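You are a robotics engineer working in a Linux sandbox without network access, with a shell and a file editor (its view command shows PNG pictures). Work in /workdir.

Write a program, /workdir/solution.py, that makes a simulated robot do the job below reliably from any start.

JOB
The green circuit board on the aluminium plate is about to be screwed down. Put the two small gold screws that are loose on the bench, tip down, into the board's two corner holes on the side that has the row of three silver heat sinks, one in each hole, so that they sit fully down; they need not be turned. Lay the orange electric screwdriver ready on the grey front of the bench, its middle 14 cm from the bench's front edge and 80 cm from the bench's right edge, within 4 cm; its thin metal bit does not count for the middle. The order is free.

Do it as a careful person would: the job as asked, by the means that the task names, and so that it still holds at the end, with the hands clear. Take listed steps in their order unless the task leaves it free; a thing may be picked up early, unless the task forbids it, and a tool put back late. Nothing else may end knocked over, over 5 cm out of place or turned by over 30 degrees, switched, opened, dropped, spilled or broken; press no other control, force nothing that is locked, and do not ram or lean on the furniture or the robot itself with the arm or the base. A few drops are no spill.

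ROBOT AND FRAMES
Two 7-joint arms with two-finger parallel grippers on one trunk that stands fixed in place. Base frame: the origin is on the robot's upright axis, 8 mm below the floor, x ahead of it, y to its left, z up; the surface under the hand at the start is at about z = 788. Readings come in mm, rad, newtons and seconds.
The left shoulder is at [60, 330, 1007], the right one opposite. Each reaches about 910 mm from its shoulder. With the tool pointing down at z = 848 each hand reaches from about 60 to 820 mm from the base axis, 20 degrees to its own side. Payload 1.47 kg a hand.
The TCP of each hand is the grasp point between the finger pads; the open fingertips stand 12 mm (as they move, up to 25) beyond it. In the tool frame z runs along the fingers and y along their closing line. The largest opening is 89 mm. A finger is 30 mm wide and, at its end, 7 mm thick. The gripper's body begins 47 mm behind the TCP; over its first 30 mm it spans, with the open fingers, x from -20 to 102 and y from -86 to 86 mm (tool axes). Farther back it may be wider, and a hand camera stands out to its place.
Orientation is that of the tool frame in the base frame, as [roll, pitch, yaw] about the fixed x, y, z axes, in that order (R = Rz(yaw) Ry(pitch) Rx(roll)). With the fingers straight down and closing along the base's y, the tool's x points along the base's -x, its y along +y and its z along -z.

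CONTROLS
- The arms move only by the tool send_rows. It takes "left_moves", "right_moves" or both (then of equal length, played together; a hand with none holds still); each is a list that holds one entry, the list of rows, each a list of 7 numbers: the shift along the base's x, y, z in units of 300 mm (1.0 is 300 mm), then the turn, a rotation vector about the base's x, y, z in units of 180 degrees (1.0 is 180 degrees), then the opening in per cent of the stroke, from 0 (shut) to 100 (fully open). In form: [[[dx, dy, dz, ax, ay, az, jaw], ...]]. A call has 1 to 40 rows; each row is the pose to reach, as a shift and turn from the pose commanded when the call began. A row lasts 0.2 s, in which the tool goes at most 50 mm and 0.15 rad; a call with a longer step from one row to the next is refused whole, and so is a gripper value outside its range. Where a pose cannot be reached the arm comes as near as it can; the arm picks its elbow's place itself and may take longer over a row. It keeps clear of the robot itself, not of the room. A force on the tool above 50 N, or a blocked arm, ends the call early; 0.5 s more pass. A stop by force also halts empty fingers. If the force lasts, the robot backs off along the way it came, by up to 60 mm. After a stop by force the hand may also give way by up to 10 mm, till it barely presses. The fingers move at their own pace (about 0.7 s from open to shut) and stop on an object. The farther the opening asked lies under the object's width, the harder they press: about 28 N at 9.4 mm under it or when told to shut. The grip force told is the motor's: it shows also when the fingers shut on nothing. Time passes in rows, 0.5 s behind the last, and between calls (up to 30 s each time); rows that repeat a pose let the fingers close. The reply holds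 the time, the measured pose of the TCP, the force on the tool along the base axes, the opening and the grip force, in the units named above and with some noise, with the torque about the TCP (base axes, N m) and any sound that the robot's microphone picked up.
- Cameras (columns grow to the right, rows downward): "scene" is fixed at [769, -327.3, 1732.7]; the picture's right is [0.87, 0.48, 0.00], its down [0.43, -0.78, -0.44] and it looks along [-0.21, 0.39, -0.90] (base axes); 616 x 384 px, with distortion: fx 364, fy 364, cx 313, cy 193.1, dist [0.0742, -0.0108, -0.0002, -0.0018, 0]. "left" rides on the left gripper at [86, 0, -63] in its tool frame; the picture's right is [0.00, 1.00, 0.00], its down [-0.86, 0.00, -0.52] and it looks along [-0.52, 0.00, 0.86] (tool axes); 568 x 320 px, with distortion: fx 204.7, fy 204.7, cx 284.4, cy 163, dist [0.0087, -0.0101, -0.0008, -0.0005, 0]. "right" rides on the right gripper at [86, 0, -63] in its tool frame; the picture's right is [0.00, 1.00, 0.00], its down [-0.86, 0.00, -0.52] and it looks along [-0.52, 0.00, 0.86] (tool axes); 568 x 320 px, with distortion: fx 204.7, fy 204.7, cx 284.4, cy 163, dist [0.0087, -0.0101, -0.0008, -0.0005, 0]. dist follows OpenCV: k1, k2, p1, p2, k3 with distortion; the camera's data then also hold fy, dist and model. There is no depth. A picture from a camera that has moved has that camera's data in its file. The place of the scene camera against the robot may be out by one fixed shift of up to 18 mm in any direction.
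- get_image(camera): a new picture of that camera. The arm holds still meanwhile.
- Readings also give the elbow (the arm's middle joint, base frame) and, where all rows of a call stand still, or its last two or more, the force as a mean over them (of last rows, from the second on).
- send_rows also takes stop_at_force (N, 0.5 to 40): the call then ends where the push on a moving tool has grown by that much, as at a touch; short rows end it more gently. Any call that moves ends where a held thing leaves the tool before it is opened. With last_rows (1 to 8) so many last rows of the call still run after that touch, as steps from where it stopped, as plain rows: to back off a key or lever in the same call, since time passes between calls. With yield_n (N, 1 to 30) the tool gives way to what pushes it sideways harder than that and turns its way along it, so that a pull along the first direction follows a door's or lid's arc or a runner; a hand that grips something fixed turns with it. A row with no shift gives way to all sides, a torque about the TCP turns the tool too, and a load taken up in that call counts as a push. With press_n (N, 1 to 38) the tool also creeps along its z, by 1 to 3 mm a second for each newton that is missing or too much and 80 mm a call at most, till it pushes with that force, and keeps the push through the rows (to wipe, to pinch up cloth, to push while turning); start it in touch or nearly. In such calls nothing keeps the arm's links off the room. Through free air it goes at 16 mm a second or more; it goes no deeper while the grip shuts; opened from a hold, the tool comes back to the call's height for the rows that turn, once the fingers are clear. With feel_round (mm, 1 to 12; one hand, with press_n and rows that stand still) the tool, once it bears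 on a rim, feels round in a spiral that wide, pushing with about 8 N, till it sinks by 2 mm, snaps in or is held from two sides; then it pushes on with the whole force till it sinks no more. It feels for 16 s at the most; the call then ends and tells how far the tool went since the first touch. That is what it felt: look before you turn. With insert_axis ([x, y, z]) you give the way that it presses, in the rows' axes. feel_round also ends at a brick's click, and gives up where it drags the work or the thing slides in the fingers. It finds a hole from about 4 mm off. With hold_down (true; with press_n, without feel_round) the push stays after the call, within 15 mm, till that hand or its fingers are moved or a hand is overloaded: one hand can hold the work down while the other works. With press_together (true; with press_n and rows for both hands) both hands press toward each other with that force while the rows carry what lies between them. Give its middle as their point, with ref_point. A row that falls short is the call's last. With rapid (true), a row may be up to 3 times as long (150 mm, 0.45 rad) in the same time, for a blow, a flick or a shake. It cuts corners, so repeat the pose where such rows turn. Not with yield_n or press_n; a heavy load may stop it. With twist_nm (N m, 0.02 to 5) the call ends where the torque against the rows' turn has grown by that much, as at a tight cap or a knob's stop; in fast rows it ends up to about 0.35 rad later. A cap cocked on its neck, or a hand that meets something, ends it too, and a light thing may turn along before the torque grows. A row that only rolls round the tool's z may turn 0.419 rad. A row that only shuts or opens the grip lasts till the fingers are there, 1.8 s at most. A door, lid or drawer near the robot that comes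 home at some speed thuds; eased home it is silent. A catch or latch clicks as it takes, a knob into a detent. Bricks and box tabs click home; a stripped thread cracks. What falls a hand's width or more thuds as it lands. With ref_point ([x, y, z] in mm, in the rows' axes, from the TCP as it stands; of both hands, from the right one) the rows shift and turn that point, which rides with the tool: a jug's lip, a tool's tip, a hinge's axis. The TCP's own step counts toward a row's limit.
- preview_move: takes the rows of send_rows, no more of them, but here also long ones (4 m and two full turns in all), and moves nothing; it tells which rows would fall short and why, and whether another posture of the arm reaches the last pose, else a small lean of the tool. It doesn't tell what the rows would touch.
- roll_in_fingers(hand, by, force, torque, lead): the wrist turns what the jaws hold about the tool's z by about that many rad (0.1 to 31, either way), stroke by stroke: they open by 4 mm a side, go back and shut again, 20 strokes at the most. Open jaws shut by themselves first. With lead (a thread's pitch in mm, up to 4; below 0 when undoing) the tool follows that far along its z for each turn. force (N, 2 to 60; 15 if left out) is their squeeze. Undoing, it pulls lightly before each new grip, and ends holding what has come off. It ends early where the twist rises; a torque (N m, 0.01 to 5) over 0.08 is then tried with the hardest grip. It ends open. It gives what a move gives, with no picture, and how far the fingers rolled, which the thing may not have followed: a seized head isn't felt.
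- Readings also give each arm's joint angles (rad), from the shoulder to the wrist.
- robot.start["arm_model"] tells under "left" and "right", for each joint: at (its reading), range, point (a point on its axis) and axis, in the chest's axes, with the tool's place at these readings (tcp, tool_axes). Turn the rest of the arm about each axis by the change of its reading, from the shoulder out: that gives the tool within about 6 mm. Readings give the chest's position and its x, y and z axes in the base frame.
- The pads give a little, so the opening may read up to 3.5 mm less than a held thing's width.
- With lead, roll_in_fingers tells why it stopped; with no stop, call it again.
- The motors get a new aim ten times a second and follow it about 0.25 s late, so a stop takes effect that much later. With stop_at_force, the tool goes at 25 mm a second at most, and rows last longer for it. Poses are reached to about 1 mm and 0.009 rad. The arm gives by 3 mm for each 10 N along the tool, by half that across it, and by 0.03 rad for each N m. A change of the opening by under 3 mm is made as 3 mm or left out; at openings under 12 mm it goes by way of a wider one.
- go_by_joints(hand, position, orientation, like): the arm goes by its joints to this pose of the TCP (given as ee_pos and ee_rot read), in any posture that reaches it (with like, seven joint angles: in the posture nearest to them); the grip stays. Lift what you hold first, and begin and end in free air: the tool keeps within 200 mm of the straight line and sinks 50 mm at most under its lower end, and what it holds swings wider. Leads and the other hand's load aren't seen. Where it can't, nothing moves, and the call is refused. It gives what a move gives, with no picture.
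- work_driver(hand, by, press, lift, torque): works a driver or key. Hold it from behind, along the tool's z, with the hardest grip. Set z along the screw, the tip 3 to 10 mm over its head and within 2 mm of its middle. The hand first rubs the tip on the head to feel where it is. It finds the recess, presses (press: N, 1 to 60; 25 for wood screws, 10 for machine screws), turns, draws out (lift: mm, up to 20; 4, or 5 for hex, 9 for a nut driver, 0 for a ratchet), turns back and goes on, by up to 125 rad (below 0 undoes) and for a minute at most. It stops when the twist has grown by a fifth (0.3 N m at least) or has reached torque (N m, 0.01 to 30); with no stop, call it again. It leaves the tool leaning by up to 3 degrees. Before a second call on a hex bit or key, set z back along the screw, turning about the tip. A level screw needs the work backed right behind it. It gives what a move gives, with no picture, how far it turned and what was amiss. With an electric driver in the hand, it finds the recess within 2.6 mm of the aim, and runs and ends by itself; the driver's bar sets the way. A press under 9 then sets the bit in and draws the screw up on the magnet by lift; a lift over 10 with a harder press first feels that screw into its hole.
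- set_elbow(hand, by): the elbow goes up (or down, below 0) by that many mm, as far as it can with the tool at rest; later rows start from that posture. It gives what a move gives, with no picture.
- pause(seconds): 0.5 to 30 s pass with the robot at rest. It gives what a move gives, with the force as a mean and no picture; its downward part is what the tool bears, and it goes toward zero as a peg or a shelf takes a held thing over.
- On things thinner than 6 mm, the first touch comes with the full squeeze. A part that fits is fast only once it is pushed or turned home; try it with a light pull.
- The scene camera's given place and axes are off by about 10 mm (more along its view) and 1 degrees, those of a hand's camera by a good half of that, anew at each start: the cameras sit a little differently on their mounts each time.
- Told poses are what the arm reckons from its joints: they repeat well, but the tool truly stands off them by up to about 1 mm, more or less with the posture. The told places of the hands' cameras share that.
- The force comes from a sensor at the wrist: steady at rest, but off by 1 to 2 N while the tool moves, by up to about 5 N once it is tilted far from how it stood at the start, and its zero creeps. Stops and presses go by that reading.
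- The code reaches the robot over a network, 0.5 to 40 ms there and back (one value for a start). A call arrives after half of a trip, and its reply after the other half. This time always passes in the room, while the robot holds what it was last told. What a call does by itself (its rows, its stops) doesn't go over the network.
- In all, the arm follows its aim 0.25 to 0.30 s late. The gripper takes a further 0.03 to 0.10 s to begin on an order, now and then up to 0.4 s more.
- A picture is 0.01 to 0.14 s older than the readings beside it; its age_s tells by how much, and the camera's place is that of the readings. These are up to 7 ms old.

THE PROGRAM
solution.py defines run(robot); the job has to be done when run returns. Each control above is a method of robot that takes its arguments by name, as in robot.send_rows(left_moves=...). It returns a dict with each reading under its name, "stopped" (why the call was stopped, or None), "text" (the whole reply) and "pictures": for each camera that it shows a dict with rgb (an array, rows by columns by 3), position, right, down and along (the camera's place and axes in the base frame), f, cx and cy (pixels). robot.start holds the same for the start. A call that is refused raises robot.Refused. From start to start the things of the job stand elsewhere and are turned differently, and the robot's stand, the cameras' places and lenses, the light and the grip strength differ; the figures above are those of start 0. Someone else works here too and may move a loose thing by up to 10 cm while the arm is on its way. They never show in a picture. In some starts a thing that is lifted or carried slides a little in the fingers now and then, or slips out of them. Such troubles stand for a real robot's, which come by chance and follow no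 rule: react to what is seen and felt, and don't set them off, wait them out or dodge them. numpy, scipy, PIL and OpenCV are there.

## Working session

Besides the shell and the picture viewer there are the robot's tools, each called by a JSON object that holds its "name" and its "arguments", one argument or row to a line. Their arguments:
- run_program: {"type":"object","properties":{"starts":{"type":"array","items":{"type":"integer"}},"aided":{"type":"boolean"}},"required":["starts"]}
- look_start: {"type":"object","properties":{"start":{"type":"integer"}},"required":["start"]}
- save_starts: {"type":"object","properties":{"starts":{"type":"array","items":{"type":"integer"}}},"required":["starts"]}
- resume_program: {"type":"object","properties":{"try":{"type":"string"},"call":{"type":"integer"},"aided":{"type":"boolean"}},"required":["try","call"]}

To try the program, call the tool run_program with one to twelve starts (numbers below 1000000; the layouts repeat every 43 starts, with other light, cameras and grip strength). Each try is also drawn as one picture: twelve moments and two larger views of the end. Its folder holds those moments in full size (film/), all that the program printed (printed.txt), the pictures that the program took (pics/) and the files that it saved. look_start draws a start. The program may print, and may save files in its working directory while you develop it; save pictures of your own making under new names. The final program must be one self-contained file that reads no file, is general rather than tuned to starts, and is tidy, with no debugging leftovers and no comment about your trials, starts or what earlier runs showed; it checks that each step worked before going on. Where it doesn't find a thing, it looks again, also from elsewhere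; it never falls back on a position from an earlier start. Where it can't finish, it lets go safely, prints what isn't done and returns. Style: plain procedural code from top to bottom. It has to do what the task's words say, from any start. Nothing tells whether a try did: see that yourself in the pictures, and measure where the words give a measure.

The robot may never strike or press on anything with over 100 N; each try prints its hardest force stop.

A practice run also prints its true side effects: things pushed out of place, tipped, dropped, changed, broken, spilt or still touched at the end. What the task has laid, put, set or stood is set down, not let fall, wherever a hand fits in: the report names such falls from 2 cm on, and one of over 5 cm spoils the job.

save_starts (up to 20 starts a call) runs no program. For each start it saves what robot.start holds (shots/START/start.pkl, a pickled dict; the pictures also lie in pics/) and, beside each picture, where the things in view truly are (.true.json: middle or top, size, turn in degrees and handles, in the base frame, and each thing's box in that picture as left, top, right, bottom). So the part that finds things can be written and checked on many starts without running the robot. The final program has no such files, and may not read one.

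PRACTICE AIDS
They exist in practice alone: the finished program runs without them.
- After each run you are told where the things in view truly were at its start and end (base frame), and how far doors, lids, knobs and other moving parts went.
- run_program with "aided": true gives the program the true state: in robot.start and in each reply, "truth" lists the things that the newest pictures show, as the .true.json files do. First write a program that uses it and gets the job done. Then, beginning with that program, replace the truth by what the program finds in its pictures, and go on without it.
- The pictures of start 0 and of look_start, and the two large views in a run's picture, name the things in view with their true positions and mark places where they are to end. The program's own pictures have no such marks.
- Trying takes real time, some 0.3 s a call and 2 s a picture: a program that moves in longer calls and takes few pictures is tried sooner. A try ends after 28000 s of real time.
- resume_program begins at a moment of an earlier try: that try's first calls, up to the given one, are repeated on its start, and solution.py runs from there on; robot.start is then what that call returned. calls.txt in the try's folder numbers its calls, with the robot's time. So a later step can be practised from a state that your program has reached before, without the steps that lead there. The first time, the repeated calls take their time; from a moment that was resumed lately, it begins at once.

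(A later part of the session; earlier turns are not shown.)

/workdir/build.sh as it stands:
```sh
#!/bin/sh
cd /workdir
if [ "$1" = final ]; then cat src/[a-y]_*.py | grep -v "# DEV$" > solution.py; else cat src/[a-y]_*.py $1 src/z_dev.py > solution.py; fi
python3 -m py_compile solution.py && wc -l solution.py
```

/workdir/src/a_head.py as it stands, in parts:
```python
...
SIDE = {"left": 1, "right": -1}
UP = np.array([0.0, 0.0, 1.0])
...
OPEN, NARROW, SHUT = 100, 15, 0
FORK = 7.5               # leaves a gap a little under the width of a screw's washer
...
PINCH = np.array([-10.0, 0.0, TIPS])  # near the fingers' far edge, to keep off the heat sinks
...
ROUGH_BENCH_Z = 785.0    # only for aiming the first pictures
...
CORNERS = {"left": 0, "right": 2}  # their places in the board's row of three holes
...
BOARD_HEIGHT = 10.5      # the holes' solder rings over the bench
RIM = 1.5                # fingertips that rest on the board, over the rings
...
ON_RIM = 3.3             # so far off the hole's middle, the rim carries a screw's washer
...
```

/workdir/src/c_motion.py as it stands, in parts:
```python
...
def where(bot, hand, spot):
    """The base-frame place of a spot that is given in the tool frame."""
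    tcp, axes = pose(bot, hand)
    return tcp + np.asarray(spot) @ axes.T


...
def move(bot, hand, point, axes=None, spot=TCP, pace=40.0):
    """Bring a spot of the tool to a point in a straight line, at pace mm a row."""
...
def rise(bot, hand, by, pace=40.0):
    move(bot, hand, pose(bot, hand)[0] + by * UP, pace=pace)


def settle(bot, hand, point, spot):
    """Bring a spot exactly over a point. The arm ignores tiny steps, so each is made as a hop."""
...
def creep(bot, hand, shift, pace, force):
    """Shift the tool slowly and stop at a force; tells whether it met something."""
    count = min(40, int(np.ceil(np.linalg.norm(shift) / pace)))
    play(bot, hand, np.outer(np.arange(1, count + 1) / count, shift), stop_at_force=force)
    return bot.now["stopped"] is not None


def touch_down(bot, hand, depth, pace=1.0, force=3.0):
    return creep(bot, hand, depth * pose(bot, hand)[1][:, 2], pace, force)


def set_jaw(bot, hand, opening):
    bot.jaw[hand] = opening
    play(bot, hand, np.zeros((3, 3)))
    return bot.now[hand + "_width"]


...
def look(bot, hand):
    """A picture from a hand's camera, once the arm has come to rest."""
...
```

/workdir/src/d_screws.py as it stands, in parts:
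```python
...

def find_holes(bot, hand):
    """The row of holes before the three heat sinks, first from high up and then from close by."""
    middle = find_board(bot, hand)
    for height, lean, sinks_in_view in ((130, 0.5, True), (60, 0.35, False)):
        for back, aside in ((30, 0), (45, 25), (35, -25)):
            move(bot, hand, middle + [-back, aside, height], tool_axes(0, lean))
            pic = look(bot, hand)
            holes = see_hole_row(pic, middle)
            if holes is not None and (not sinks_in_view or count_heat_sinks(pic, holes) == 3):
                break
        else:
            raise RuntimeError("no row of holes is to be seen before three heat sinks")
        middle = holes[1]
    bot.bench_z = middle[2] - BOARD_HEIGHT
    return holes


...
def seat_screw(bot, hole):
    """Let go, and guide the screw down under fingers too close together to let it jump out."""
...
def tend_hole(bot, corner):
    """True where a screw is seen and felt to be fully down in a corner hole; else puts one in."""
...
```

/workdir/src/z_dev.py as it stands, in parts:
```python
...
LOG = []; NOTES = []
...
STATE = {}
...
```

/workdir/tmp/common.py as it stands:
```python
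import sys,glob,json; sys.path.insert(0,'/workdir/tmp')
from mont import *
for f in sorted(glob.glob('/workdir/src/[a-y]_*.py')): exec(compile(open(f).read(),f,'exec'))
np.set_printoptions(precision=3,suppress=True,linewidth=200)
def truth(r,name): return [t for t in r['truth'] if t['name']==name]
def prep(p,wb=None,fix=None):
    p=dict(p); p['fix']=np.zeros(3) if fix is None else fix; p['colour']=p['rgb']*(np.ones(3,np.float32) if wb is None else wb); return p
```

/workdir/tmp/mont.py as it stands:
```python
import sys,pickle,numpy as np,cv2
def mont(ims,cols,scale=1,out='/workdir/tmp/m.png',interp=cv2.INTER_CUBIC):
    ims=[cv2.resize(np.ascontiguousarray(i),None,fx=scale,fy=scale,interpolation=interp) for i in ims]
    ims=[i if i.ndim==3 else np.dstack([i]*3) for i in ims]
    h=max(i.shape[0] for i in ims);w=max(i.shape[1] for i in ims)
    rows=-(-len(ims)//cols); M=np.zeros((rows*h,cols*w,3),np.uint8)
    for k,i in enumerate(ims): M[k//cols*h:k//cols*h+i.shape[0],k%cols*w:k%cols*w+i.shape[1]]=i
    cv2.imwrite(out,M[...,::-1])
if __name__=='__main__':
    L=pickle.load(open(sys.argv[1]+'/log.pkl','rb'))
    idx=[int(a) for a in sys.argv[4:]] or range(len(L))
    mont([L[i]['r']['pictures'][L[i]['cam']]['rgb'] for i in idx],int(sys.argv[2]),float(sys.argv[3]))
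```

```bash
cd /workdir && cat > tmp/seat.py <<'E'
exec(open('/workdir/tmp/common.py').read())
np.set_printoptions(precision=1)
for run in sys.argv[1:]:
  for d in sorted(glob.glob(f'/workdir/runs/{run}_start*')):
    L,ST=pickle.load(open(d+'/log.pkl','rb'))
    for n,args,_ in ST.get('seat_screw',[]):
        hole=args[0]; h=hole.hand
        i=n-1
        while 'seat_screw' in L[i]['st']: i-=1
        z0=where(SimpleNamespace(now=L[i]['last']),h,PINCH)[2]
        out=f"{d.split('/')[-1][:3]}.{d.split('start')[1]:>3} {h[0]}{hole.side:+d} td{z0-hole.place[2]-RIM:+.1f}"
        cs=[k for k in range(i,n) if 'creep' in L[k]['st']]
        for k in cs[1:]+[cs[-1]+1]:
            r=L[k]['last']; P=where(SimpleNamespace(now=r),h,PINCH)-hole.place-RIM*UP
            T=L[k]['r']['truth']; H=[np.array(t['top']) for t in T if 'hole' in t['name'] and np.linalg.norm(t['top']-hole.place)<20]
            S=[t for t in T if t['name']=='board screw' and np.linalg.norm(t['centre']-hole.place)<60]
            s=f"z{(S[0]['centre']-H[0])[2]:+.0f}t{S[0]['tilt']:<2}" if S and H else 'gone'
            out+=f" | {P@-hole.axes[:,0]:+.1f} {P@hole.inward:+.1f} {P[2]:+.1f} w{r[h+'_width']}{'S' if r['stopped'] else ' '} {s}" if k in cs else f" | {s}"
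        print(out)
E
python3 tmp/seat.py 027 028
```

```text
027. 43 l+1 td+0.1 | -0.0 +3.5 +2.4 w6.8  z+1t0  | +0.8 -0.2 +1.8 w6.8  z-1t0  | -0.1 +0.4 -0.1 w6.8S z-1t0  | z-1t0 
027. 43 l-1 td-0.0 | -0.1 +3.8 +3.3 w6.5  z+1t0  | +0.3 -0.4 +1.2 w6.5  z-1t0  | -0.0 -0.3 +0.1 w6.5S z-1t0  | z-1t0 
027. 46 l+1 td-0.0 | -0.1 +3.1 +2.0 w6.8  z+1t0  | +0.4 -0.3 +2.0 w6.5  z-1t0  | +0.2 -0.1 -0.2 w6.8S z-1t0  | z-1t0 
027. 46 l-1 td+0.0 | -0.2 +2.8 +2.2 w6.8  z+1t0  | +0.3 -0.0 +2.1 w6.8  z+1t16 | -0.1 -0.2 +0.1 w6.8S z-1t0  | z-1t0 
027. 47 l+1 td+0.0 | +0.6 +3.4 +2.3 w6.8  z+1t0  | -0.1 -0.4 +2.3 w6.5  z+1t6  | +0.2 -0.7 +1.9 w6.8S z+1t15 | z+1t16
027. 47 r-1 td+0.0 | +0.1 +3.2 +2.1 w6.8  z+1t1  | +0.0 -0.1 +1.9 w7.2  z+1t2  | +0.1 +0.1 +1.0 w7.2S z+1t4  | z-1t0 
027. 50 l+1 td-0.1 | +0.1 +3.0 +1.9 w6.9  z+1t0  | -0.6 +0.2 +1.9 w6.9  z-1t0  | +0.4 -0.2 -0.2 w6.9S z-1t0  | z-1t0 
027. 50 l-1 td-0.2 | -0.3 +4.4 +1.9 w6.9  z+1t0  | +0.1 -1.4 +1.7 w7.1  z+5t25 | -0.2 -0.3 -0.4 w7.1  z+2t25 | z-1t0 
027. 51 l+1 td-0.0 | +0.6 +3.2 +2.1 w6.8  z+2t0  | -0.6 -1.0 +1.6 w6.8  z-1t0  | +0.3 -0.3 +0.1 w6.8S z-1t0  | z-1t0 
027. 51 r-1 td-0.2 | -0.1 +3.7 +2.2 w6.8  z+2t0  | +0.4 -0.5 +2.1 w6.8  z-1t0  | +0.7 -0.3 -0.2 w6.8  z-1t0  | z-1t0 
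027. 54 l+1 td+0.1 | -0.2 +3.4 +1.9 w6.8  z+1t0  | +0.5 -0.1 +1.6 w6.8  z-1t0  | -0.5 -0.5 -0.2 w6.8  z-1t0  | z-1t0 
027. 54 r-1 td+0.0 | +0.1 +3.4 +3.0 w6.8  z+1t0  | -0.0 -0.4 +1.3 w6.8  z-1t0  | +0.1 -0.1 +0.1 w6.8  z-1t0  | z-1t0 
027. 55 l+1 td-0.2 | -0.1 +3.7 +2.0 w6.9  z+1t1  | -0.2 +0.1 +1.7 w6.9  z-1t0  | +0.3 -0.5 -0.2 w6.9  z-1t0  | z-1t0 
027. 55 r-1 td-0.3 | +0.6 +3.1 +1.6 w6.9  z+1t0  | -0.8 -1.3 +2.1 w6.9  z-1t0  | +0.5 +0.4 -0.3 w6.9  z-1t0  | z-1t0 
027. 56 l+1 td+0.2 | -0.3 +3.3 +2.2 w6.8  z+1t0  | +0.5 -0.3 +2.3 w6.8  z-1t0  | +0.2 -0.1 +0.1 w6.8S z-1t0  | z-1t0 
027. 58 l+1 td-0.4 | +0.2 +3.3 +2.3 w6.4  z+2t0  | -0.5 -0.1 +2.2 w6.4  z-1t0  | +0.1 -0.2 +0.2 w6.4S z-1t0  | z-1t0 
027. 58 r-1 td-0.2 | -0.0 +3.9 +1.7 w6.8  z+2t0  | -0.3 -1.2 +2.0 w6.8  z-1t0  | +0.1 -0.4 -0.4 w6.8S z-1t0  | z-1t0 
027. 60 l+1 td-0.1 | +0.8 +3.2 +2.3 w6.8  z+1t0  | +0.0 -0.6 +1.4 w6.8  z-1t0  | -0.3 +0.5 -0.2 w6.8  z-1t0  | z-1t0 
027. 60 r-1 td-0.1 | -0.3 +3.4 +2.9 w6.8  z+1t0  | +0.7 -0.7 +2.2 w6.8  z-1t0  | -0.4 +0.0 -0.3 w6.8S z-1t0  | z-1t0 
027. 61 l+1 td+0.1 | -0.3 +2.8 +2.4 w6.2  z+1t0  | +0.3 -0.3 +1.1 w6.2  z-1t0  | +0.9 -0.0 +0.3 w6.2  z-1t0  | z-1t0 
027. 61 l-1 td-0.2 | -1.2 +2.6 +3.7 w6.2S z+1t0  | +0.9 +0.4 +2.9 w6.2  z-1t0  | +0.4 -0.3 +0.5 w6.2S z-1t0  | z-1t0 
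027. 62 l+1 td+0.4 | +0.3 +4.1 +4.0 w6.5S z+2t1  | +0.1 -1.0 +2.3 w6.5  z+0t0  | -0.1 -0.5 +0.2 w6.5S z+0t0  | z+0t0 
027. 62 r-1 td+0.1 | +0.3 +3.1 +2.3 w6.8  z+2t0  | +0.2 -1.1 +2.5 w6.8  z+0t0  | -0.3 -0.2 -0.1 w6.8S z+0t0  | z+0t0 
028.100 l+1 td+0.2 | +0.3 +3.9 +2.3 w6.8  z+1t0  | +0.1 -0.6 +2.1 w6.8  z+1t3  | +0.3 -0.6 +1.8 w7.2S z+1t7  | z+9t179
028.100 l-1 td-0.4 | -0.1 +3.1 +3.1 w6.5  z+2t10 | +0.3 -0.3 +1.3 w6.5  z-1t0  | -0.5 -0.1 -0.3 w6.5S z-1t0  | z-1t0 
028.131 l+1 td+0.0 | -0.0 +3.3 +2.4 w6.8  z+2t0  | +0.1 -0.1 +2.0 w6.8  z+0t0  | -0.3 -0.5 -0.1 w6.5S z+0t0  | z+0t0 
028.131 r-1 td+0.2 | +0.0 +3.5 +2.8 w6.8  z+2t0  | +1.7 -0.3 +1.6 w6.8  z+0t0  | -0.1 -0.5 +0.2 w6.8  z+0t0  | z+0t0 
028.135 l+1 td-0.1 | +0.2 +2.7 +2.6 w6.6  z+1t0  | -0.1 -0.5 +2.0 w6.6  z-1t0  | -0.1 -0.3 -0.1 w6.6S z-1t0  | z-1t0 
028.135 r-1 td-0.1 | +0.4 +2.5 +2.4 w6.2  z+1t0  | +0.1 -0.1 +1.9 w6.2  z+1t25 | +0.1 +0.2 -0.2 w6.2S z-1t0  | z-1t0 
028.139 l+1 td-0.2 | -0.3 +3.4 +2.5 w6.8  z+1t0  | +0.2 -0.7 +1.7 w6.8  z-1t0  | +0.7 +0.2 -0.2 w6.8S z-1t0  | z-1t0 
028.139 l-1 td+0.4 | +0.2 +3.2 +2.2 w6.8  z+1t1  | +0.4 -0.2 +2.2 w6.8  z-1t0  | +0.3 -0.2 +0.6 w6.8S z-1t0  | z-1t0 
028.143 l+1 td-0.2 | -0.4 +3.6 +2.4 w6.8  z+1t0  | +0.5 -0.5 +2.2 w6.8  z-1t0  | +0.6 -0.2 -0.3 w6.8S z-1t0  | z-1t0 
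028.143 l-1 td-0.0 | -0.7 +4.0 +2.0 w6.8  z+1t0  | +0.2 -0.5 +2.1 w6.8  z+1t22 | +0.6 +0.1 +1.0 w6.8S z+1t23 | gone
028. 56 l+1 td-0.1 | +0.2 +3.5 +2.0 w6.8  z+1t0  | -0.3 -0.8 +2.2 w6.5  z+1t0  | -0.4 -0.8 +1.6 w6.8S z+1t1  | z-1t0 
028. 56 r-1 td+0.0 | -0.5 +3.3 +2.2 w6.8  z+1t0  | +0.3 +0.2 +2.3 w6.8  z-1t0  | +0.4 -0.1 +0.0 w6.8  z-1t0  | z-1t0 
028. 87 l+1 td+0.2 | +0.0 +3.1 +2.2 w6.8  z+1t0  | -0.2 -0.2 +2.0 w6.8  z+1t0  | -0.2 -0.0 -0.2 w6.8S z-1t0  | z-1t0 
028. 87 r-1 td-0.0 | +0.4 +3.6 +2.3 w6.8  z+1t0  | -0.2 -0.7 +2.1 w6.8  z-1t0  | -0.1 -0.0 +0.1 w6.8S z-1t0  | z-1t0 
028. 88 l+1 td+0.1 | -0.0 +4.0 +3.4 w6.8S z+1t0  | -0.4 -0.5 +2.5 w6.8  z-2t5  | +0.7 -0.5 -0.5 w6.8S z-1t0  | z-1t0 
028. 88 r-1 td-0.5 | +0.5 +3.3 +2.1 w6.5  z+1t0  | -0.8 -0.2 +2.3 w6.5  z-1t0  | +0.5 +0.2 -0.0 w6.5S z-1t0  | z-1t0 
028. 91 l+1 td-0.3 | -0.6 +3.5 +2.5 w6.5  z+1t0  | +0.7 -0.6 +2.1 w6.5  z-1t0  | -0.2 -0.3 -0.1 w6.5S z-1t0  | z-1t0 
028. 91 r-1 td-0.5 | -0.7 +3.3 +3.1 w6.8  z+1t0  | +1.1 -0.7 +1.8 w6.8  z-1t0  | +0.1 -0.0 -0.3 w6.8  z-1t0  | z-1t0 
028. 92 l+1 td+0.2 | -0.4 +3.3 +2.4 w6.8  z+1t0  | +0.4 +0.0 +1.6 w6.8  z-1t0  | -0.4 -0.7 -0.3 w6.8  z-1t0  | z-1t0 
028. 92 r-1 td-0.1 | +0.0 +3.9 +2.7 w6.5  z+1t0  | -0.1 -0.7 +0.9 w6.5  z-1t0  | +0.4 +0.1 +0.2 w6.5S z-1t0  | z-1t0 
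028. 96 l+1 td+0.2 | +0.0 +3.5 +2.9 w6.9  z+1t0  | -0.7 -1.1 +1.8 w6.9  z-1t0  | +0.3 -0.3 +0.2 w6.9S z-1t0  | z-1t0 
028. 96 l-1 td+0.6 | +0.7 +2.9 +2.4 w6.9  z+1t0  | +0.2 +0.0 +2.0 w7.2  z+1t0  | -0.2 +0.3 +0.5 w7.2S z+1t7  | z-1t0 
028. 99 l+1 td-0.2 | +0.7 +2.7 +2.3 w6.9  z+1t0  | -0.2 +0.6 +2.5 w6.9  z+1t25 | +0.1 +0.2 -0.4 w6.9S z+2t32 | gone
028. 99 l+1 td-0.3 | -0.1 +2.6 +2.5 w6.4  z+1t0  | -0.2 +0.6 +2.1 w6.4  z+1t3  | -0.1 -0.1 +1.6 w6.4S z-1t0  | z-1t0 
028. 99 r-1 td-0.4 | +0.3 +2.9 +2.3 w6.9  z+1t0  | +0.1 -0.1 +2.2 w6.9  z-1t0  | +0.2 +0.1 -0.1 w6.9S z-1t0  | z-1t0 
```

```bash
cd /workdir && sed -n 80,86p runs/028_start100/calls.txt | cut -c1-120; ls tmp; cat > tmp/mk.py <<'E'
exec(open('/workdir/tmp/common.py').read())
tab=[]
for run in sys.argv[1:]:
  for d in sorted(glob.glob(f'/workdir/runs/{run}_start*')):
    L,ST=pickle.load(open(d+'/log.pkl','rb'))
    for n,args,_ in ST.get('seat_screw',[]):
        hole=args[0]; i=n-1
        while 'seat_screw' in L[i]['st']: i-=1
        cs=[k for k in range(i,n) if 'creep' in L[k]['st']]
        T=L[cs[-1]]['r']['truth']; H=[np.array(t['top']) for t in T if 'hole' in t['name'] and np.linalg.norm(t['top']-hole.place)<20]
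        S=[t for t in T if t['name']=='board screw' and np.linalg.norm(t['centre']-hole.place)<60]
        if (S[0]['centre']-H[0])[2]>0.5:
            print(d.split('/')[-1],'across idx',cs[2],L[cs[2]]['last']['time'],S[0],H[0])
E
python3 tmp/mk.py 027 028 | cut -c1-260
```

```text
80 104.5 s send_rows
81 108.1 s send_rows
82 111.7 s send_rows
83 113.1 s send_rows
84 114.5 s send_rows
85 116.1 s send_rows
86 117.0 s send_rows
X0.pkl
a.py
b.py
cal.pkl
chk.py
common.py
exp1.py
exp10.py
exp11.py
exp2.py
exp3.py
exp4.py
exp5.py
exp6.py
exp7.py
exp8.py
exp9.py
fing.py
fit.py
fit2.py
ins.pkl
ins.py
kin.py
l2.py
log.py
m.png
m1.png
mont.py
o.py
pics.py
q.py
rel.py
s.png
seat.py
st.py
sum.py
trh.py
v.py
027_start47 across idx 83 113.5 {'name': 'board screw', 'centre': [681.0, 66.0, 786.0], 'size': [7.0, 7.0, 13.0], 'yaw': -121.0, 'tilt': 15, 'foot_top_z': [779.0, 794.0]} [683.  65. 785.]
027_start47 across idx 206 283.4 {'name': 'board screw', 'centre': [680.0, -102.0, 786.0], 'size': [7.0, 7.0, 13.0], 'yaw': -89.0, 'tilt': 4, 'foot_top_z': [780.0, 793.0]} [ 681. -102.  785.]
027_start50 across idx 173 231.2 {'name': 'board screw', 'centre': [617.0, 64.0, 787.0], 'size': [7.0, 7.0, 13.0], 'yaw': -77.0, 'tilt': 25, 'foot_top_z': [779.0, 796.0]} [616.  65. 785.]
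028_start100 across idx 81 111.7 {'name': 'board screw', 'centre': [655.0, 275.0, 784.0], 'size': [7.0, 7.0, 13.0], 'yaw': -88.0, 'tilt': 7, 'foot_top_z': [777.0, 791.0]} [656. 274. 783.]
028_start143 across idx 189 265.2 {'name': 'board screw', 'centre': [675.0, 107.0, 783.0], 'size': [7.0, 7.0, 13.0], 'yaw': -93.0, 'tilt': 23, 'foot_top_z': [775.0, 791.0]} [675. 109. 782.]
028_start56 across idx 78 102.1 {'name': 'board screw', 'centre': [664.0, 149.0, 782.0], 'size': [7.0, 7.0, 13.0], 'yaw': -100.0, 'tilt': 1, 'foot_top_z': [776.0, 789.0]} [665. 149. 781.]
028_start96 across idx 170 234.9 {'name': 'board screw', 'centre': [711.0, 4.0, 790.0], 'size': [7.0, 7.0, 13.0], 'yaw': -91.0, 'tilt': 7, 'foot_top_z': [783.0, 797.0]} [712.   4. 789.]
028_start99 across idx 77 104.3 {'name': 'board screw', 'centre': [664.0, 147.0, 786.0], 'size': [7.0, 7.0, 13.0], 'yaw': -96.0, 'tilt': 32, 'foot_top_z': [778.0, 794.0]} [665. 149. 784.]
```

```bash
cd /workdir && cat > tmp/mktab.py <<'E'
exec(open('/workdir/tmp/common.py').read())
tab=[]
for run in sys.argv[1:]:
  for d in sorted(glob.glob(f'/workdir/runs/{run}_start*')):
    L,ST=pickle.load(open(d+'/log.pkl','rb'))
    for n,args,_ in ST.get('seat_screw',[]):
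        hole=args[0]; i=n-1
        while 'seat_screw' in L[i]['st']: i-=1
        tab.append(([ (L[k]['last']['time'],*L[k]['last'][hole.hand+'_ee_pos']) for k in range(i,n+1)],hole.hand,hole.place.tolist(),hole.axes.tolist(),hole.side,{k:v.tolist() for k,v in ST['fix'].items()},{k:v.tolist() for k,v in ST['gain'].items()},ST['find_holes'][0][2].tolist()))
open('/workdir/tmp/tab.py','w').write('TAB='+repr(json.loads(json.dumps(tab)))+'''
def restore(robot):
    s=robot.start
    e=min(TAB,key=lambda e:min(np.linalg.norm(np.array(k)-[s['time'],*s[e[1]+'_ee_pos']]) for k in e[0]))
    axes=np.array(e[3])
    hole=SimpleNamespace(hand=e[1],place=np.array(e[2]),axes=axes,seated=None,side=e[4],inward=-e[4]*axes[:,1])
    bot=SimpleNamespace(robot=robot,now=s,jaw=dict.fromkeys(SIDE,NARROW),gain={k:np.array(v,np.float32) for k,v in e[6].items()},fix={k:np.array(v) for k,v in e[5].items()},bench_z=hole.place[2]-BOARD_HEIGHT,row=np.array(e[7]),holes={'left' if e[4]>0 else 'right':hole},driver_place=None)
    return bot,hole
def st(bot,hole,tag=''):
    r=bot.now; h=hole.hand; P=where(bot,h,PINCH)-hole.place-RIM*UP
    T=r.get('truth',[]); H=[np.array(t['top']) for t in T if 'hole' in t['name'] and np.linalg.norm(t['top']-hole.place)<20]
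    S=[t for t in T if t['name']=='board screw' and np.linalg.norm(t['centre']-hole.place)<60]
    s=f"{(S[0]['centre']-H[0]).astype(int)}t{S[0]['tilt']}" if S and H else 'gone'
    print(' '.join(f"{tag} {P@-hole.axes[:,0]:.1f} {P@hole.inward:.1f} {P[2]:.1f} w{r[h+'_width']}{'S' if r.get('stopped') else ''} {s}".split()))
''')
E
python3 tmp/mktab.py 027 028
cat > tmp/e12.py <<'E'
def run(robot):
    bot,hole=restore(robot); hand=hole.hand; bot.jaw[hand]=FORK; st(bot,hole)
    for a,b,h,f in ((0,-1.2,2.3,4),(0,1,2.3,4),(0,-.7,2.3,4),(0,0,2.3,4),(0,0,-1,2)):
        point = hole.place + b * hole.inward - a*hole.axes[:,0] + (RIM + h) * UP
        creep(bot, hand, point - where(bot, hand, PINCH), 0.3, f); st(bot,hole)
    set_jaw(bot,hand,NARROW); st(bot,hole)
E
./build.sh "tmp/tab.py tmp/e12.py"
```

```text
868 solution.py
```

{"name": "resume_program", "arguments": {
  "try": "028_start100",
  "call": 82,
  "aided": true
}}

```text
start 100: the program ran to its end; ended at 122 s after 6 calls; force stops 0; side effects: board is still touched; picture: runs/029_start100/film.png
truly, at the start (base frame, mm): near left screw hole top [656.0, 274.0, 783.0], turned -86.0 degrees; near right screw hole top [675.0, 108.0, 783.0], turned -86.0 degrees; electric screwdriver middle [558.0, -65.0, 796.0], turned -112.0 degrees; grey bench front top [420.0, 322.0, 774.0], turned -86.0 degrees; direction switch middle [557.0, -60.0, 820.0], slid to 0.0 (shut 0.0, open 9.0); screwdriver trigger middle [596.0, -30.0, 796.0], turned to -0.0 degrees (shut 0.0, open 6.0); torque ring middle [593.0, 30.0, 796.0], turned to -0.0 degrees (shut -60.0, open 60.0); screwdriver bit middle [609.0, 68.0, 796.0], turned to -0.0 degrees (shut 0.0, open 360.0); bright blue parts bin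 middle [590.0, 577.0, 797.0], turned -88.0 degrees; power board middle [738.0, 200.0, 813.0], turned -83.0 degrees; dark blue parts bin middle [665.0, 576.0, 794.0], turned -88.0 degrees
truly, at the end (base frame, mm): near left screw hole top [656.0, 274.0, 783.0], turned -86.0 degrees; near right screw hole top [675.0, 108.0, 783.0], turned -86.0 degrees; electric screwdriver middle [558.0, -65.0, 796.0], turned -112.0 degrees; grey bench front top [420.0, 322.0, 774.0], turned -86.0 degrees; power board middle [738.0, 200.0, 813.0], turned -83.0 degrees; aluminium chassis plate middle [759.0, 178.0, 821.0], turned -83.0 degrees; screwdriver bit middle [609.0, 68.0, 796.0], turned to -0.0 degrees (shut 0.0, open 360.0); thermistor wire middle [821.0, 99.0, 829.0]; torque ring middle [593.0, 30.0, 796.0], turned to -0.0 degrees (shut -60.0, open 60.0); choke lead middle [896.0, 132.0, 867.0]; choke lead middle [892.0, 103.0, 823.0]; dark green screw box middle [749.0, 556.0, 800.0], turned -88.0 degrees; dark blue parts bin middle [665.0, 576.0, 794.0], turned -88.0 degrees; screwdriver trigger middle [596.0, -30.0, 796.0], turned to -0.0 degrees (shut 0.0, open 6.0); bright blue parts bin middle [590.0, 577.0, 797.0], turned -88.0 degrees; sensor lead middle [830.0, 22.0, 789.0]
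truly, parts that move: direction switch slides from 0 (shut) to 9 (open) mm: 0 at the start, 0 to 0 on the way, 0 at the end; screwdriver trigger turns from 0 (shut) to 6 (open) degrees: -0 at the start, -0 to -0 on the way, -0 at the end; torque ring turns from -60 (shut) to 60 (open) degrees: -0 at the start, -0 to -0 on the way, -0 at the end; screwdriver bit turns from 0 (shut) to 360 (open) degrees: -0 at the start, -0 to -0 on the way, -0 at the end; air screwdriver bit turns from 0 (shut) to 360 (open) degrees: 0 at the start, 0 to 0 on the way, 0 at the end
-0.2 -0.6 2.2 w6.8 gone
-0.4 -1.4 2.0 w6.8 gone
0.5 0.0 2.0 w6.8 gone
-0.2 0.5 3.0 w6.8 gone
0.4 0.0 2.2 w6.8 gone
0.2 -0.4 0.1 w6.8S gone
0.2 -0.5 0.3 w12.9 gone
```

{"name": "resume_program", "arguments": {
  "try": "028_start143",
  "call": 190,
  "aided": true
}}

```text
start 143: the program ran to its end; ended at 275 s after 6 calls; force stops 0; side effects: none; picture: runs/030_start143/film.png
truly, at the start (base frame, mm): near left screw hole top [656.0, 274.0, 782.0], turned -86.0 degrees; near right screw hole top [675.0, 109.0, 782.0], turned -86.0 degrees; electric screwdriver middle [558.0, -65.0, 795.0], turned -112.0 degrees; grey bench front top [420.0, 322.0, 773.0], turned -86.0 degrees; direction switch middle [557.0, -60.0, 819.0], slid to 0.0 (shut 0.0, open 9.0); screwdriver trigger middle [596.0, -30.0, 795.0], turned to -0.0 degrees (shut 0.0, open 6.0); torque ring middle [593.0, 30.0, 795.0], turned to -0.0 degrees (shut -60.0, open 60.0); screwdriver bit middle [609.0, 68.0, 795.0], turned to -0.0 degrees (shut 0.0, open 360.0); air screwdriver bit middle [758.0, -26.0, 781.0], turned to 0.0 degrees (shut 0.0, open 360.0); aluminium chassis plate middle [759.0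, 178.0, 820.0], turned -83.0 degrees; power board middle [737.0, 200.0, 812.0], turned -83.0 degrees
truly, at the end (base frame, mm): near left screw hole top [656.0, 274.0, 782.0], turned -86.0 degrees; near right screw hole top [675.0, 109.0, 782.0], turned -86.0 degrees; electric screwdriver middle [558.0, -65.0, 795.0], turned -112.0 degrees; grey bench front top [420.0, 322.0, 773.0], turned -86.0 degrees; screwdriver bit middle [609.0, 68.0, 795.0], turned to -0.0 degrees (shut 0.0, open 360.0); aluminium chassis plate middle [759.0, 178.0, 820.0], turned -83.0 degrees; torque ring middle [593.0, 30.0, 795.0], turned to -0.0 degrees (shut -60.0, open 60.0); power board middle [737.0, 200.0, 812.0], turned -83.0 degrees; screwdriver trigger middle [596.0, -30.0, 795.0], turned to -0.0 degrees (shut 0.0, open 6.0); thermistor wire middle [821.0, 100.0, 828.0]; direction switch middle [557.0, -60.0, 819.0], slid to 0.0 (shut 0.0, open 9.0); air screwdriver middle [855.0, -16.0, 781.0], turned 6.0 degrees; choke lead middle [892.0, 103.0, 822.0]; choke lead middle [899.0, 85.0, 814.0]; choke lead middle [898.0, 77.0, 823.0]; choke lead middle [896.0, 132.0, 866.0]
truly, parts that move: direction switch slides from 0 (shut) to 9 (open) mm: 0 at the start, 0 to 0 on the way, 0 at the end; screwdriver trigger turns from 0 (shut) to 6 (open) degrees: -0 at the start, -0 to -0 on the way, -0 at the end; torque ring turns from -60 (shut) to 60 (open) degrees: -0 at the start, -0 to -0 on the way, -0 at the end; screwdriver bit turns from 0 (shut) to 360 (open) degrees: -0 at the start, -0 to -0 on the way, -0 at the end; air screwdriver bit turns from 0 (shut) to 360 (open) degrees: 0 at the start, 0 to 0 on the way, 0 at the end
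0.3 -0.4 2.2 w6.8 gone
0.6 -1.2 2.6 w6.8 gone
-0.4 -0.0 1.4 w6.8 gone
-0.5 0.0 2.6 w6.8 gone
0.5 -0.2 2.1 w6.8 gone
0.3 -0.1 0.7 w6.8S gone
0.3 -0.1 0.8 w12.7 gone
```

{"name": "resume_program", "arguments": {
  "try": "028_start99",
  "call": 78,
  "aided": true
}}

```text
start 99: the program ran to its end; ended at 115 s after 6 calls; force stops 0; side effects: board is still touched; picture: runs/031_start99/film.png
truly, at the start (base frame, mm): near left screw hole top [665.0, 149.0, 784.0], turned -85.0 degrees; near right screw hole top [689.0, -16.0, 784.0], turned -85.0 degrees; electric screwdriver middle [648.0, -283.0, 797.0], turned -114.0 degrees; grey bench front top [429.0, 191.0, 775.0], turned -85.0 degrees; direction switch middle [647.0, -278.0, 821.0], slid to 0.0 (shut 0.0, open 9.0); torque ring middle [686.0, -190.0, 797.0], turned to -0.0 degrees (shut -60.0, open 60.0); screwdriver trigger middle [687.0, -250.0, 797.0], turned to -0.0 degrees (shut 0.0, open 6.0); screwdriver bit middle [703.0, -152.0, 797.0], turned to -0.0 degrees (shut 0.0, open 360.0); bright blue parts bin middle [592.0, 451.0, 798.0], turned -87.0 degrees
truly, at the end (base frame, mm): near left screw hole top [665.0, 149.0, 784.0], turned -85.0 degrees; near right screw hole top [689.0, -16.0, 784.0], turned -85.0 degrees; electric screwdriver middle [648.0, -283.0, 797.0], turned -114.0 degrees; grey bench front top [429.0, 191.0, 775.0], turned -85.0 degrees; power board middle [749.0, 76.0, 814.0], turned -82.0 degrees; aluminium chassis plate middle [771.0, 55.0, 822.0], turned -82.0 degrees; thermistor wire middle [835.0, -22.0, 830.0]; choke lead middle [908.0, 13.0, 868.0]; choke lead middle [905.0, -17.0, 824.0]; dark green screw box middle [751.0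, 433.0, 801.0], turned -87.0 degrees; dark blue parts bin middle [667.0, 451.0, 795.0], turned -86.0 degrees; screwdriver bit middle [703.0, -152.0, 797.0], turned to -0.0 degrees (shut 0.0, open 360.0); bright blue parts bin middle [592.0, 451.0, 798.0], turned -87.0 degrees; sensor lead middle [845.0, -98.0, 790.0]; sensor lead middle [846.0, -102.0, 790.0]; choke lead middle [913.0, -34.0, 816.0]
truly, parts that move: direction switch slides from 0 (shut) to 9 (open) mm: 0 at the start, 0 to 0 on the way, 0 at the end; torque ring turns from -60 (shut) to 60 (open) degrees: -0 at the start, -0 to -0 on the way, -0 at the end; screwdriver trigger turns from 0 (shut) to 6 (open) degrees: -0 at the start, -0 to -0 on the way, -0 at the end; screwdriver bit turns from 0 (shut) to 360 (open) degrees: -0 at the start, -0 to -0 on the way, -0 at the end; air screwdriver bit turns from 0 (shut) to 360 (open) degrees: 0 at the start, 0 to 0 on the way, 0 at the end
-0.1 0.8 2.5 w6.9 gone
-0.4 -1.5 1.8 w6.9 gone
0.2 0.1 2.0 w6.9 gone
0.4 0.2 2.8 w6.9 gone
0.2 0.1 1.7 w6.9 gone
-0.4 -0.4 -0.4 w6.9S gone
-0.3 -0.4 -0.1 w13.6 gone
```

{"name": "resume_program", "arguments": {
  "try": "027_start47",
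  "call": 84,
  "aided": true
}}

```text
start 47: the program ran to its end; ended at 123 s after 6 calls; force stops 0; side effects: board is still touched; picture: runs/032_start47/film.png
truly, at the start (base frame, mm): near left screw hole top [683.0, 65.0, 785.0], turned -94.0 degrees; board screw middle [486.0, 0.0, 774.0], turned -94.0 degrees; near right screw hole top [681.0, -102.0, 785.0], turned -94.0 degrees; electric screwdriver middle [608.0, -370.0, 798.0], turned -98.0 degrees; grey bench front top [455.0, 142.0, 776.0], turned -94.0 degrees; direction switch middle [605.0, -366.0, 822.0], slid to 0.0 (shut 0.0, open 9.0); torque ring middle [619.0, -270.0, 798.0], turned to -0.0 degrees (shut -60.0, open 60.0); screwdriver trigger middle [636.0, -327.0, 798.0], turned to -0.0 degrees (shut 0.0, open 6.0); screwdriver bit middle [624.0, -229.0, 798.0], turned to -0.0 degrees (shut 0.0, open 360.0); air screwdriver bit middle [746.0, -246.0, 784.0], turned to 0.0 degrees (shut 0.0, open 360.0); coiled air hose middle [887.0, -359.0, 1035.0]; small panel lug middle [815.0, -342.0, 778.0], turned -174.0 degrees; sensor lead middle [823.0, -210.0, 791.0]; sensor lead middle [824.0, -206.0, 791.0]; aluminium chassis plate middle [773.0, -44.0, 823.0], turned -91.0 degrees; thermistor wire middle [824.0, -129.0, 831.0]
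truly, at the end (base frame, mm): near left screw hole top [683.0, 65.0, 785.0], turned -94.0 degrees; electric screwdriver middle [608.0, -370.0, 798.0], turned -98.0 degrees; grey bench front top [455.0, 142.0, 776.0], turned -94.0 degrees; power board middle [754.0, -19.0, 815.0], turned -91.0 degrees; aluminium chassis plate middle [773.0, -44.0, 823.0], turned -91.0 degrees; thermistor wire middle [824.0, -129.0, 831.0]; choke lead middle [903.0, -106.0, 869.0]; screwdriver bit middle [624.0, -229.0, 798.0], turned to -0.0 degrees (shut 0.0, open 360.0); choke lead middle [895.0, -135.0, 824.0]; dark green screw box middle [810.0, 334.0, 802.0], turned -95.0 degrees; dark blue parts bin middle [730.0, 364.0, 796.0], turned -95.0 degrees; bright blue parts bin middle [656.0, 374.0, 799.0], turned -96.0 degrees; sensor lead middle [824.0, -206.0, 791.0]; sensor lead middle [823.0, -210.0, 791.0]; choke lead middle [900.0, -153.0, 816.0]; choke lead middle [898.0, -162.0, 825.0]
truly, parts that move: direction switch slides from 0 (shut) to 9 (open) mm: 0 at the start, 0 to 0 on the way, 0 at the end; torque ring turns from -60 (shut) to 60 (open) degrees: -0 at the start, -0 to -0 on the way, -0 at the end; screwdriver trigger turns from 0 (shut) to 6 (open) degrees: -0 at the start, -0 to -0 on the way, -0 at the end; screwdriver bit turns from 0 (shut) to 360 (open) degrees: -0 at the start, -0 to -0 on the way, -0 at the end; air screwdriver bit turns from 0 (shut) to 360 (open) degrees: 0 at the start, 0 to 0 on the way, 0 at the end
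-0.1 -0.5 2.3 w6.5 gone
0.3 -0.9 1.6 w6.5 gone
-0.4 0.5 2.0 w6.5 gone
-0.1 -0.5 2.2 w6.5 gone
-0.2 -0.4 2.2 w6.5 gone
0.9 0.3 0.2 w6.5 gone
0.8 0.1 -0.1 w13.2 gone
```

```bash
cd /workdir && for i in 7 8 9 10 11; do echo "--- exp$i"; cat tmp/exp$i.py | cut -c1-200 | head -42; done; ls runs | cut -c1-3 | uniq -c | tr '\n' ' '
```

```text
--- exp7
def run(robot):
    def go(j, n=3):
        rows = [[[0, 0, 0, 0, 0, 0, j]] * n]
        r = robot.send_rows(left_moves=rows, right_moves=rows); return r['left_width'], r['right_width']
    for start in (15, 0, 20):
        for j in np.arange(5, 9.6, .25):
            a = go(start); note(start, j, round(j * .89, 2), a, go(j))
--- exp8
def tr(bot, hole):
    H = [np.array(t['top']) for t in bot.now['truth'] if 'screw hole' in t['name']]
    if H:
        h = min(H, key=lambda h: np.linalg.norm(h - hole.place))
        if np.linalg.norm(h - hole.place) < 20: hole.true = h
    h = getattr(hole, 'true', hole.place)
    T = [t for t in bot.now['truth'] if t['name'] == 'board screw' and np.linalg.norm(t['centre'] - h) < 90]
    if not T: return None
    t = min(T, key=lambda t: np.linalg.norm(t['centre'] - h)); return (t['centre'] - h).round().astype(int).tolist() + [t['tilt'], int(t['yaw'])]

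def set_gap(bot, hand, lo, hi):
    while not lo < set_jaw(bot, hand, (lo + hi) / 2 / .89) < hi: set_jaw(bot, hand, NARROW)
    return bot.now[hand + '_width']
def run(robot):
    bot = SimpleNamespace(robot=robot, now=robot.start, jaw=dict.fromkeys(SIDE, OPEN), gain={}, fix={},
                          bench_z=ROUGH_BENCH_Z, row=None, holes={}, driver_place=None)
    hand = 'left'; take_hand(bot, hand); axes = tool_axes(0)
    o = np.array([t for t in robot.start['truth'] if t['name'] == 'grey bench front'][0]['top']); bot.bench_z = o[2]
    def tr(near):
        T = [t for t in bot.now['truth'] if t['name'] == 'board screw']
        if not T: return np.zeros(3), -1, 0
        t = min(T, key=lambda t: np.linalg.norm(t['centre'] - near)); return np.array(t['centre']), t['tilt'], t['yaw']
    out = STATE['out'] = []; rng = np.random.default_rng(int(o[0] + o[2]))
    B = level_axes(np.radians([t for t in robot.start['truth'] if t['name'] == 'grey bench front'][0]['yaw'] + 90))
    for n, s in enumerate([o + B @ [40, 30, 0], o + B @ [40, -140, 0]]):
        spot = PINCH
        swing(bot, hand, s + 170 * UP, axes); set_jaw(bot, hand, NARROW); low = None
        try:
            for k in range(40):
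                if low is None:
                    screw = np.array([s[0], s[1], o[2] + 1])
                    move(bot, hand, screw, axes, spot=[0, 0, 60])
                    move(bot, hand, screw + 15 * UP, axes, spot, pace=20)
                    screw = follow_screw(bot, hand, screw, 8)
                    move(bot, hand, screw + 3.5 * UP, axes, spot, pace=5)
                    touch_down(bot, hand, 9, .7); low = pose(bot, hand)[0]; s0 = tr(s)[0]
                else:
                    move(bot, hand, low + 4 * UP, axes); touch_down(bot, hand, 7, .7)
                set_jaw(bot, hand, SHUT); set_jaw(bot, hand, NARROW); p0 = pose(bot, hand)[0]
                h = rng.uniform(1.2, 2.4); g = rng.choice([3.0, 4.5, 5.5]); mode = 'side'
                rise(bot, hand, 6, pace=3)
                move(bot, hand, p0 + h * UP, axes, pace=1.0); z = pose(bot, hand)[0][2] - p0[2]
--- exp9
def tr(bot, hole):
    H = [np.array(t['top']) for t in bot.now['truth'] if 'screw hole' in t['name']]
    if H:
        h = min(H, key=lambda h: np.linalg.norm(h - hole.place))
        if np.linalg.norm(h - hole.place) < 20: hole.true = h
    h = getattr(hole, 'true', hole.place)
    T = [t for t in bot.now['truth'] if t['name'] == 'board screw' and np.linalg.norm(t['centre'] - h) < 90]
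    if not T: return None
    t = min(T, key=lambda t: np.linalg.norm(t['centre'] - h)); return (t['centre'] - h).round().astype(int).tolist() + [t['tilt'], int(t['yaw'])]
VARS = 'GH'
def set_gap(bot, hand, lo, hi):
    while not lo < set_jaw(bot, hand, (lo + hi) / 2 / .89) < hi: set_jaw(bot, hand, NARROW)
    return bot.now[hand + '_width']
def settle3(bot, hand, point, spot, tol):
    for _ in range(10):
        error = point - where(bot, hand, spot)
        if np.all(np.abs(error) < tol): return
        play(bot, hand, 0.6 * error + np.outer([3, 3, 3, 1.5, 0, 0, 0], UP))
def trial(bot, hole, grip, v):
    hand = hole.hand; OFF = 3.3
    inward = -hole.side * heading(board_yaw(bot.row) + np.pi / 2)
    beside = hole.place + OFF * inward
    steps = []
    def rec(tag):
        p = where(bot, hand, grip) - hole.place
        steps.append((tag, [round(float(x), 1) for x in (p @ heading(board_yaw(bot.row)), p @ inward, p[2] - z0)], bot.now[hand + '_width'], bot.now[hand + '_force'][2], tr(bot, hole)))
    move(bot, hand, beside, hole.axes, grip + [-15, 0, SHANK + 14], pace=20); look(bot, hand)
    move(bot, hand, beside, hole.axes, grip + [0, 0, SHANK + 4], pace=5)
    for height in [SHANK + 2] + [RIM + 3] * 7:
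        settle(bot, hand, beside, grip + [0, 0, height])
        touch_down(bot, hand, height + 3, 0.7)
        miss = where(bot, hand, grip) - beside
        if np.abs(miss[:2]).max() < 0.3: break
    z0 = miss[2]; beside = beside + miss; rec('down')
    set_jaw(bot, hand, NARROW); rec('open')
    rise(bot, hand, 7, pace=3)
    set_gap(bot, hand, 6.3, 7.05)
    if v == 'G': touch_down(bot, hand, 7, .5, force=1)
    else:
        move(bot, hand, beside + 2.6 * UP, hole.axes, grip, pace=1); settle3(bot, hand, beside + 2.2 * UP, grip, [.6, .35, .2])
    rec('touch')
    d = hole.place - 0.7 * inward - where(bot, hand, grip); d[2] = 0; n = 20
--- exp10
def run(robot):
    bot = SimpleNamespace(robot=robot, now=robot.start, jaw=dict.fromkeys(SIDE, OPEN), gain={}, fix={},
                          bench_z=ROUGH_BENCH_Z, row=None, holes={}, driver_place=None)
    hand = 'left'; take_hand(bot, hand); axes = tool_axes(0)
    o = np.array([t for t in robot.start['truth'] if t['name'] == 'grey bench front'][0]['top']); bot.bench_z = o[2]
    def tr(near):
        T = [t for t in bot.now['truth'] if t['name'] == 'board screw']
        if not T: return np.zeros(3), -1, 0
        t = min(T, key=lambda t: np.linalg.norm(t['centre'] - near)); return np.array(t['centre']), t['tilt'], t['yaw']
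    out = STATE['out'] = []
    B = level_axes(np.radians([t for t in robot.start['truth'] if t['name'] == 'grey bench front'][0]['yaw'] + 90))
    def approach(s):
        screw = np.array([s[0], s[1], o[2] + 1])
        move(bot, hand, screw, axes, spot=[0, 0, 80])
        move(bot, hand, screw + 15 * UP, axes, PINCH, pace=20)
        return follow_screw(bot, hand, screw, 12)
    def pinch(s, x):
        spot = np.array([x, 0, TIPS]); screw = approach(s)
        move(bot, hand, screw + 3.5 * UP, axes, spot, pace=5); settle(bot, hand, screw + 3.5 * UP, spot)
        touch_down(bot, hand, 9, .7); screw[2] = where(bot, hand, PINCH)[2] + HEAD_HEIGHT
        screw = follow_screw(bot, hand, screw, 6); tcp, now = pose(bot, hand)
        return ((screw - tcp) @ now)[:2].round(1), set_jaw(bot, hand, SHUT)
    for n, s in enumerate([o + B @ [40, 30, 0], o + B @ [40, -140, 0]]):
        home = s.copy()
        swing(bot, hand, s + 170 * UP, axes); set_jaw(bot, hand, NARROW)
        try:
            for x in (-12, -13, -13.5, -14, -14.5):
                g, w = pinch(s, x); rise(bot, hand, 8, pace=3); a = tr(s); w2 = bot.now[hand + '_width']
                touch_down(bot, hand, 12, .7); set_jaw(bot, hand, NARROW); b = tr(s)
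                out.append(('edge', g, w, w2, a[0] - s, a[1], b[1])); s = b[0]; rise(bot, hand, 15)
            for k in range(40):
                s, tilt, _ = tr(s)
                if tilt < 0 or np.linalg.norm(s - home) > 130: break
                if tilt < 20:
                    pinch(s, -10); rise(bot, hand, 12, pace=3); move(bot, hand, home + 4 * UP, axes, PINCH, pace=10); set_jaw(bot, hand, NARROW)
                    rise(bot, hand, 80); look(bot, hand); b = tr(home); out.append(('drop', b[0] - home, b[1])); s = b[0]
                else:
                    screw = approach(s); i = len(LOG) - 1; set_jaw(bot, hand, SHUT)
                    move(bot, hand, screw + 10 * UP, axes, [0, 0, TIPS], pace=5); touch_down(bot, hand, 10, .5, force=1.5)
                    a = tr(s); h = where(bot, hand, PINCH)[2] - o[2]; seq = []
                    for j in range(4):
                        play(bot, hand, np.outer(np.arange(1, 11), [-.45, 0, 0]), press_n=3); seq.append((tr(s)[1], round(float(where(bot, hand, PINCH)[2] - o[2]), 1)))
--- exp11
def run(robot):
    bot = SimpleNamespace(robot=robot, now=robot.start, jaw=dict.fromkeys(SIDE, OPEN), gain={}, fix={},
                          bench_z=ROUGH_BENCH_Z, row=None, holes={}, driver_place=None)
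    hand = 'left'; take_hand(bot, hand); axes = tool_axes(0)
    o = np.array([t for t in robot.start['truth'] if t['name'] == 'grey bench front'][0]['top']); bot.bench_z = o[2]
    def tr(near):
        T = [t for t in bot.now['truth'] if t['name'] == 'board screw']
        if not T: return np.zeros(3), -1, 0
        t = min(T, key=lambda t: np.linalg.norm(t['centre'] - near)); return np.array(t['centre']), t['tilt'], t['yaw']
    out = STATE['out'] = []
    B = level_axes(np.radians([t for t in robot.start['truth'] if t['name'] == 'grey bench front'][0]['yaw'] + 90))
    def approach(s):
        screw = np.array([s[0], s[1], o[2] + 1])
        move(bot, hand, screw, axes, spot=[0, 0, 80])
        move(bot, hand, screw + 15 * UP, axes, PINCH, pace=20)
        return follow_screw(bot, hand, screw, 12)
    def pinch(s, x):
        spot = np.array([x, 0, TIPS]); screw = approach(s)
        move(bot, hand, screw + 3.5 * UP, axes, spot, pace=5); settle(bot, hand, screw + 3.5 * UP, spot)
        touch_down(bot, hand, 9, .7); screw[2] = where(bot, hand, PINCH)[2] + HEAD_HEIGHT
        screw = follow_screw(bot, hand, screw, 6); tcp, now = pose(bot, hand)
        return ((screw - tcp) @ now)[:2].round(1), set_jaw(bot, hand, SHUT)
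    for n, s in enumerate([o + B @ [40, 30, 0], o + B @ [40, -140, 0]]):
        home = s.copy()
        swing(bot, hand, s + 170 * UP, axes); set_jaw(bot, hand, NARROW)
        try:
            look(bot, hand)
            for k in range(50):
                s, tilt, _ = tr(s)
                if tilt < 0 or np.linalg.norm(s - home) > 130 or s[2] < o[2] - 2: break
                if tilt < 20:
                    pinch(s, -10); rise(bot, hand, 12, pace=3); move(bot, hand, home + 4 * UP, axes, PINCH, pace=10); set_jaw(bot, hand, NARROW)
                    move(bot, hand, home + [30, 0, 130]); look(bot, hand); b = tr(home); out.append(('drop', b[0] - home, b[1])); s = b[0]
                else:
                    screw = approach(s); i = len(LOG) - 1
                    move(bot, hand, screw + 8 * UP, axes, [-5, 0, TIPS], pace=5); touch_down(bot, hand, 12, .7, force=2)
                    a = tr(s); h0 = where(bot, hand, PINCH)[2]; seq = []
                    rise(bot, hand, 3, pace=1); h = where(bot, hand, PINCH)[2] - h0
                    sg = -np.sign(s[1] - home[1]) or 1
                    for d in (6, 1.5, 1.5, 1.5, 1.5):
                        play(bot, hand, np.outer(np.arange(1, 7) / 6, [0, sg * d, 0]), stop_at_force=4); seq.append((tr(s)[1], bool(bot.now['stopped']) * 1))
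                    rise(bot, hand, 12, pace=3); move(bot, hand, s + [30, 0, 130]); look(bot, hand); b = tr(s)
      1 002       1 003       1 004       1 005      12 006       3 007       3 008      10 009       4 010       1 011       6 012       6 013       1 014       2 015       6 016       2 017      12 018       4 019       6 020       2 021      12 022       1 023      12 024       2 025       6 026      12 027      12 028       1 029       1 030       1 031       1 032 
```

```bash
cd /workdir && cat > tmp/e13.py <<'E'
def tr(bot, hole):
    H = [np.array(t['top']) for t in bot.now['truth'] if 'screw hole' in t['name']]
    if H:
        h = min(H, key=lambda h: np.linalg.norm(h - hole.place))
        if np.linalg.norm(h - hole.place) < 20: hole.true = h
    h = getattr(hole, 'true', hole.place)
    T = [t for t in bot.now['truth'] if t['name'] == 'board screw' and np.linalg.norm(t['centre'] - h) < 90]
    if not T: return [99,99,99,99]
    t = min(T, key=lambda t: np.linalg.norm(t['centre'] - h)); return (t['centre'] - h).round().astype(int).tolist() + [t['tilt']]
def rec(bot,hole,tag):
    r=bot.now; h=hole.hand; P=where(bot,h,PINCH)-hole.place-RIM*UP
    STATE['out'][-1].append((tag,[round(float(v),1) for v in (P@-hole.axes[:,0],P@hole.inward,P[2])],r[h+'_width'],bool(r.get('stopped')),tr(bot,hole),len(LOG)))
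def go(bot,hole,tag,a,b,h,f,pace=.3):
    point = hole.place + b * hole.inward - a*hole.axes[:,0] + (RIM + h) * UP
    creep(bot, hole.hand, point - where(bot, hole.hand, PINCH), pace, f); rec(bot,hole,tag)
def run(robot):
    bot = SimpleNamespace(robot=robot, now=robot.start, jaw=dict.fromkeys(SIDE, OPEN), gain={}, fix={},
                          bench_z=ROUGH_BENCH_Z, row=None, holes={}, driver_place=None)
    STATE['out']=[]
    for corner in CORNERS:
        tend_hole(bot,corner); hole=bot.holes[corner]; hand=hole.hand
        for k in range(4):
            STATE['out'].append([])
            look(bot,hand); move(bot,hand,hole.place+(RIM+5)*UP,hole.axes,PINCH,pace=3); settle(bot,hand,hole.place+(RIM+4)*UP,PINCH)
            touch_down(bot,hand,7,.7); rec(bot,hole,'td')
            if max(np.abs(tr(bot,hole)))>4: break
            set_jaw(bot,hand,SHUT); rec(bot,hole,'shut')
            rise(bot,hand,5,pace=1); rec(bot,hole,'up')
            go(bot,hole,'over',0,ON_RIM,5,5,1)
            touch_down(bot,hand,7,.5,2); rec(bot,hole,'down')
            set_jaw(bot,hand,NARROW); rec(bot,hole,'open')
            touch_down(bot,hand,5,.5,3); set_jaw(bot,hand,SHUT); rec(bot,hole,'regrip')
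            if bot.now[hand+'_width']<6.5: set_jaw(bot,hand,NARROW); break
            seat_screw(bot,hole); rec(bot,hole,'seated')
E
./build.sh tmp/e13.py; cat > tmp/o.py <<'E'
import pickle,glob,sys
for d in sorted(glob.glob(f'/workdir/runs/{sys.argv[1]}_start*')):
    L,ST=pickle.load(open(d+'/log.pkl','rb')); print(d)
    for o in ST['out']: print(' | '.join(f"{t} {p[2]} w{w} {s}" for t,p,w,st,s,n in o).replace(', ',','))
E
```

```text
882 solution.py
```

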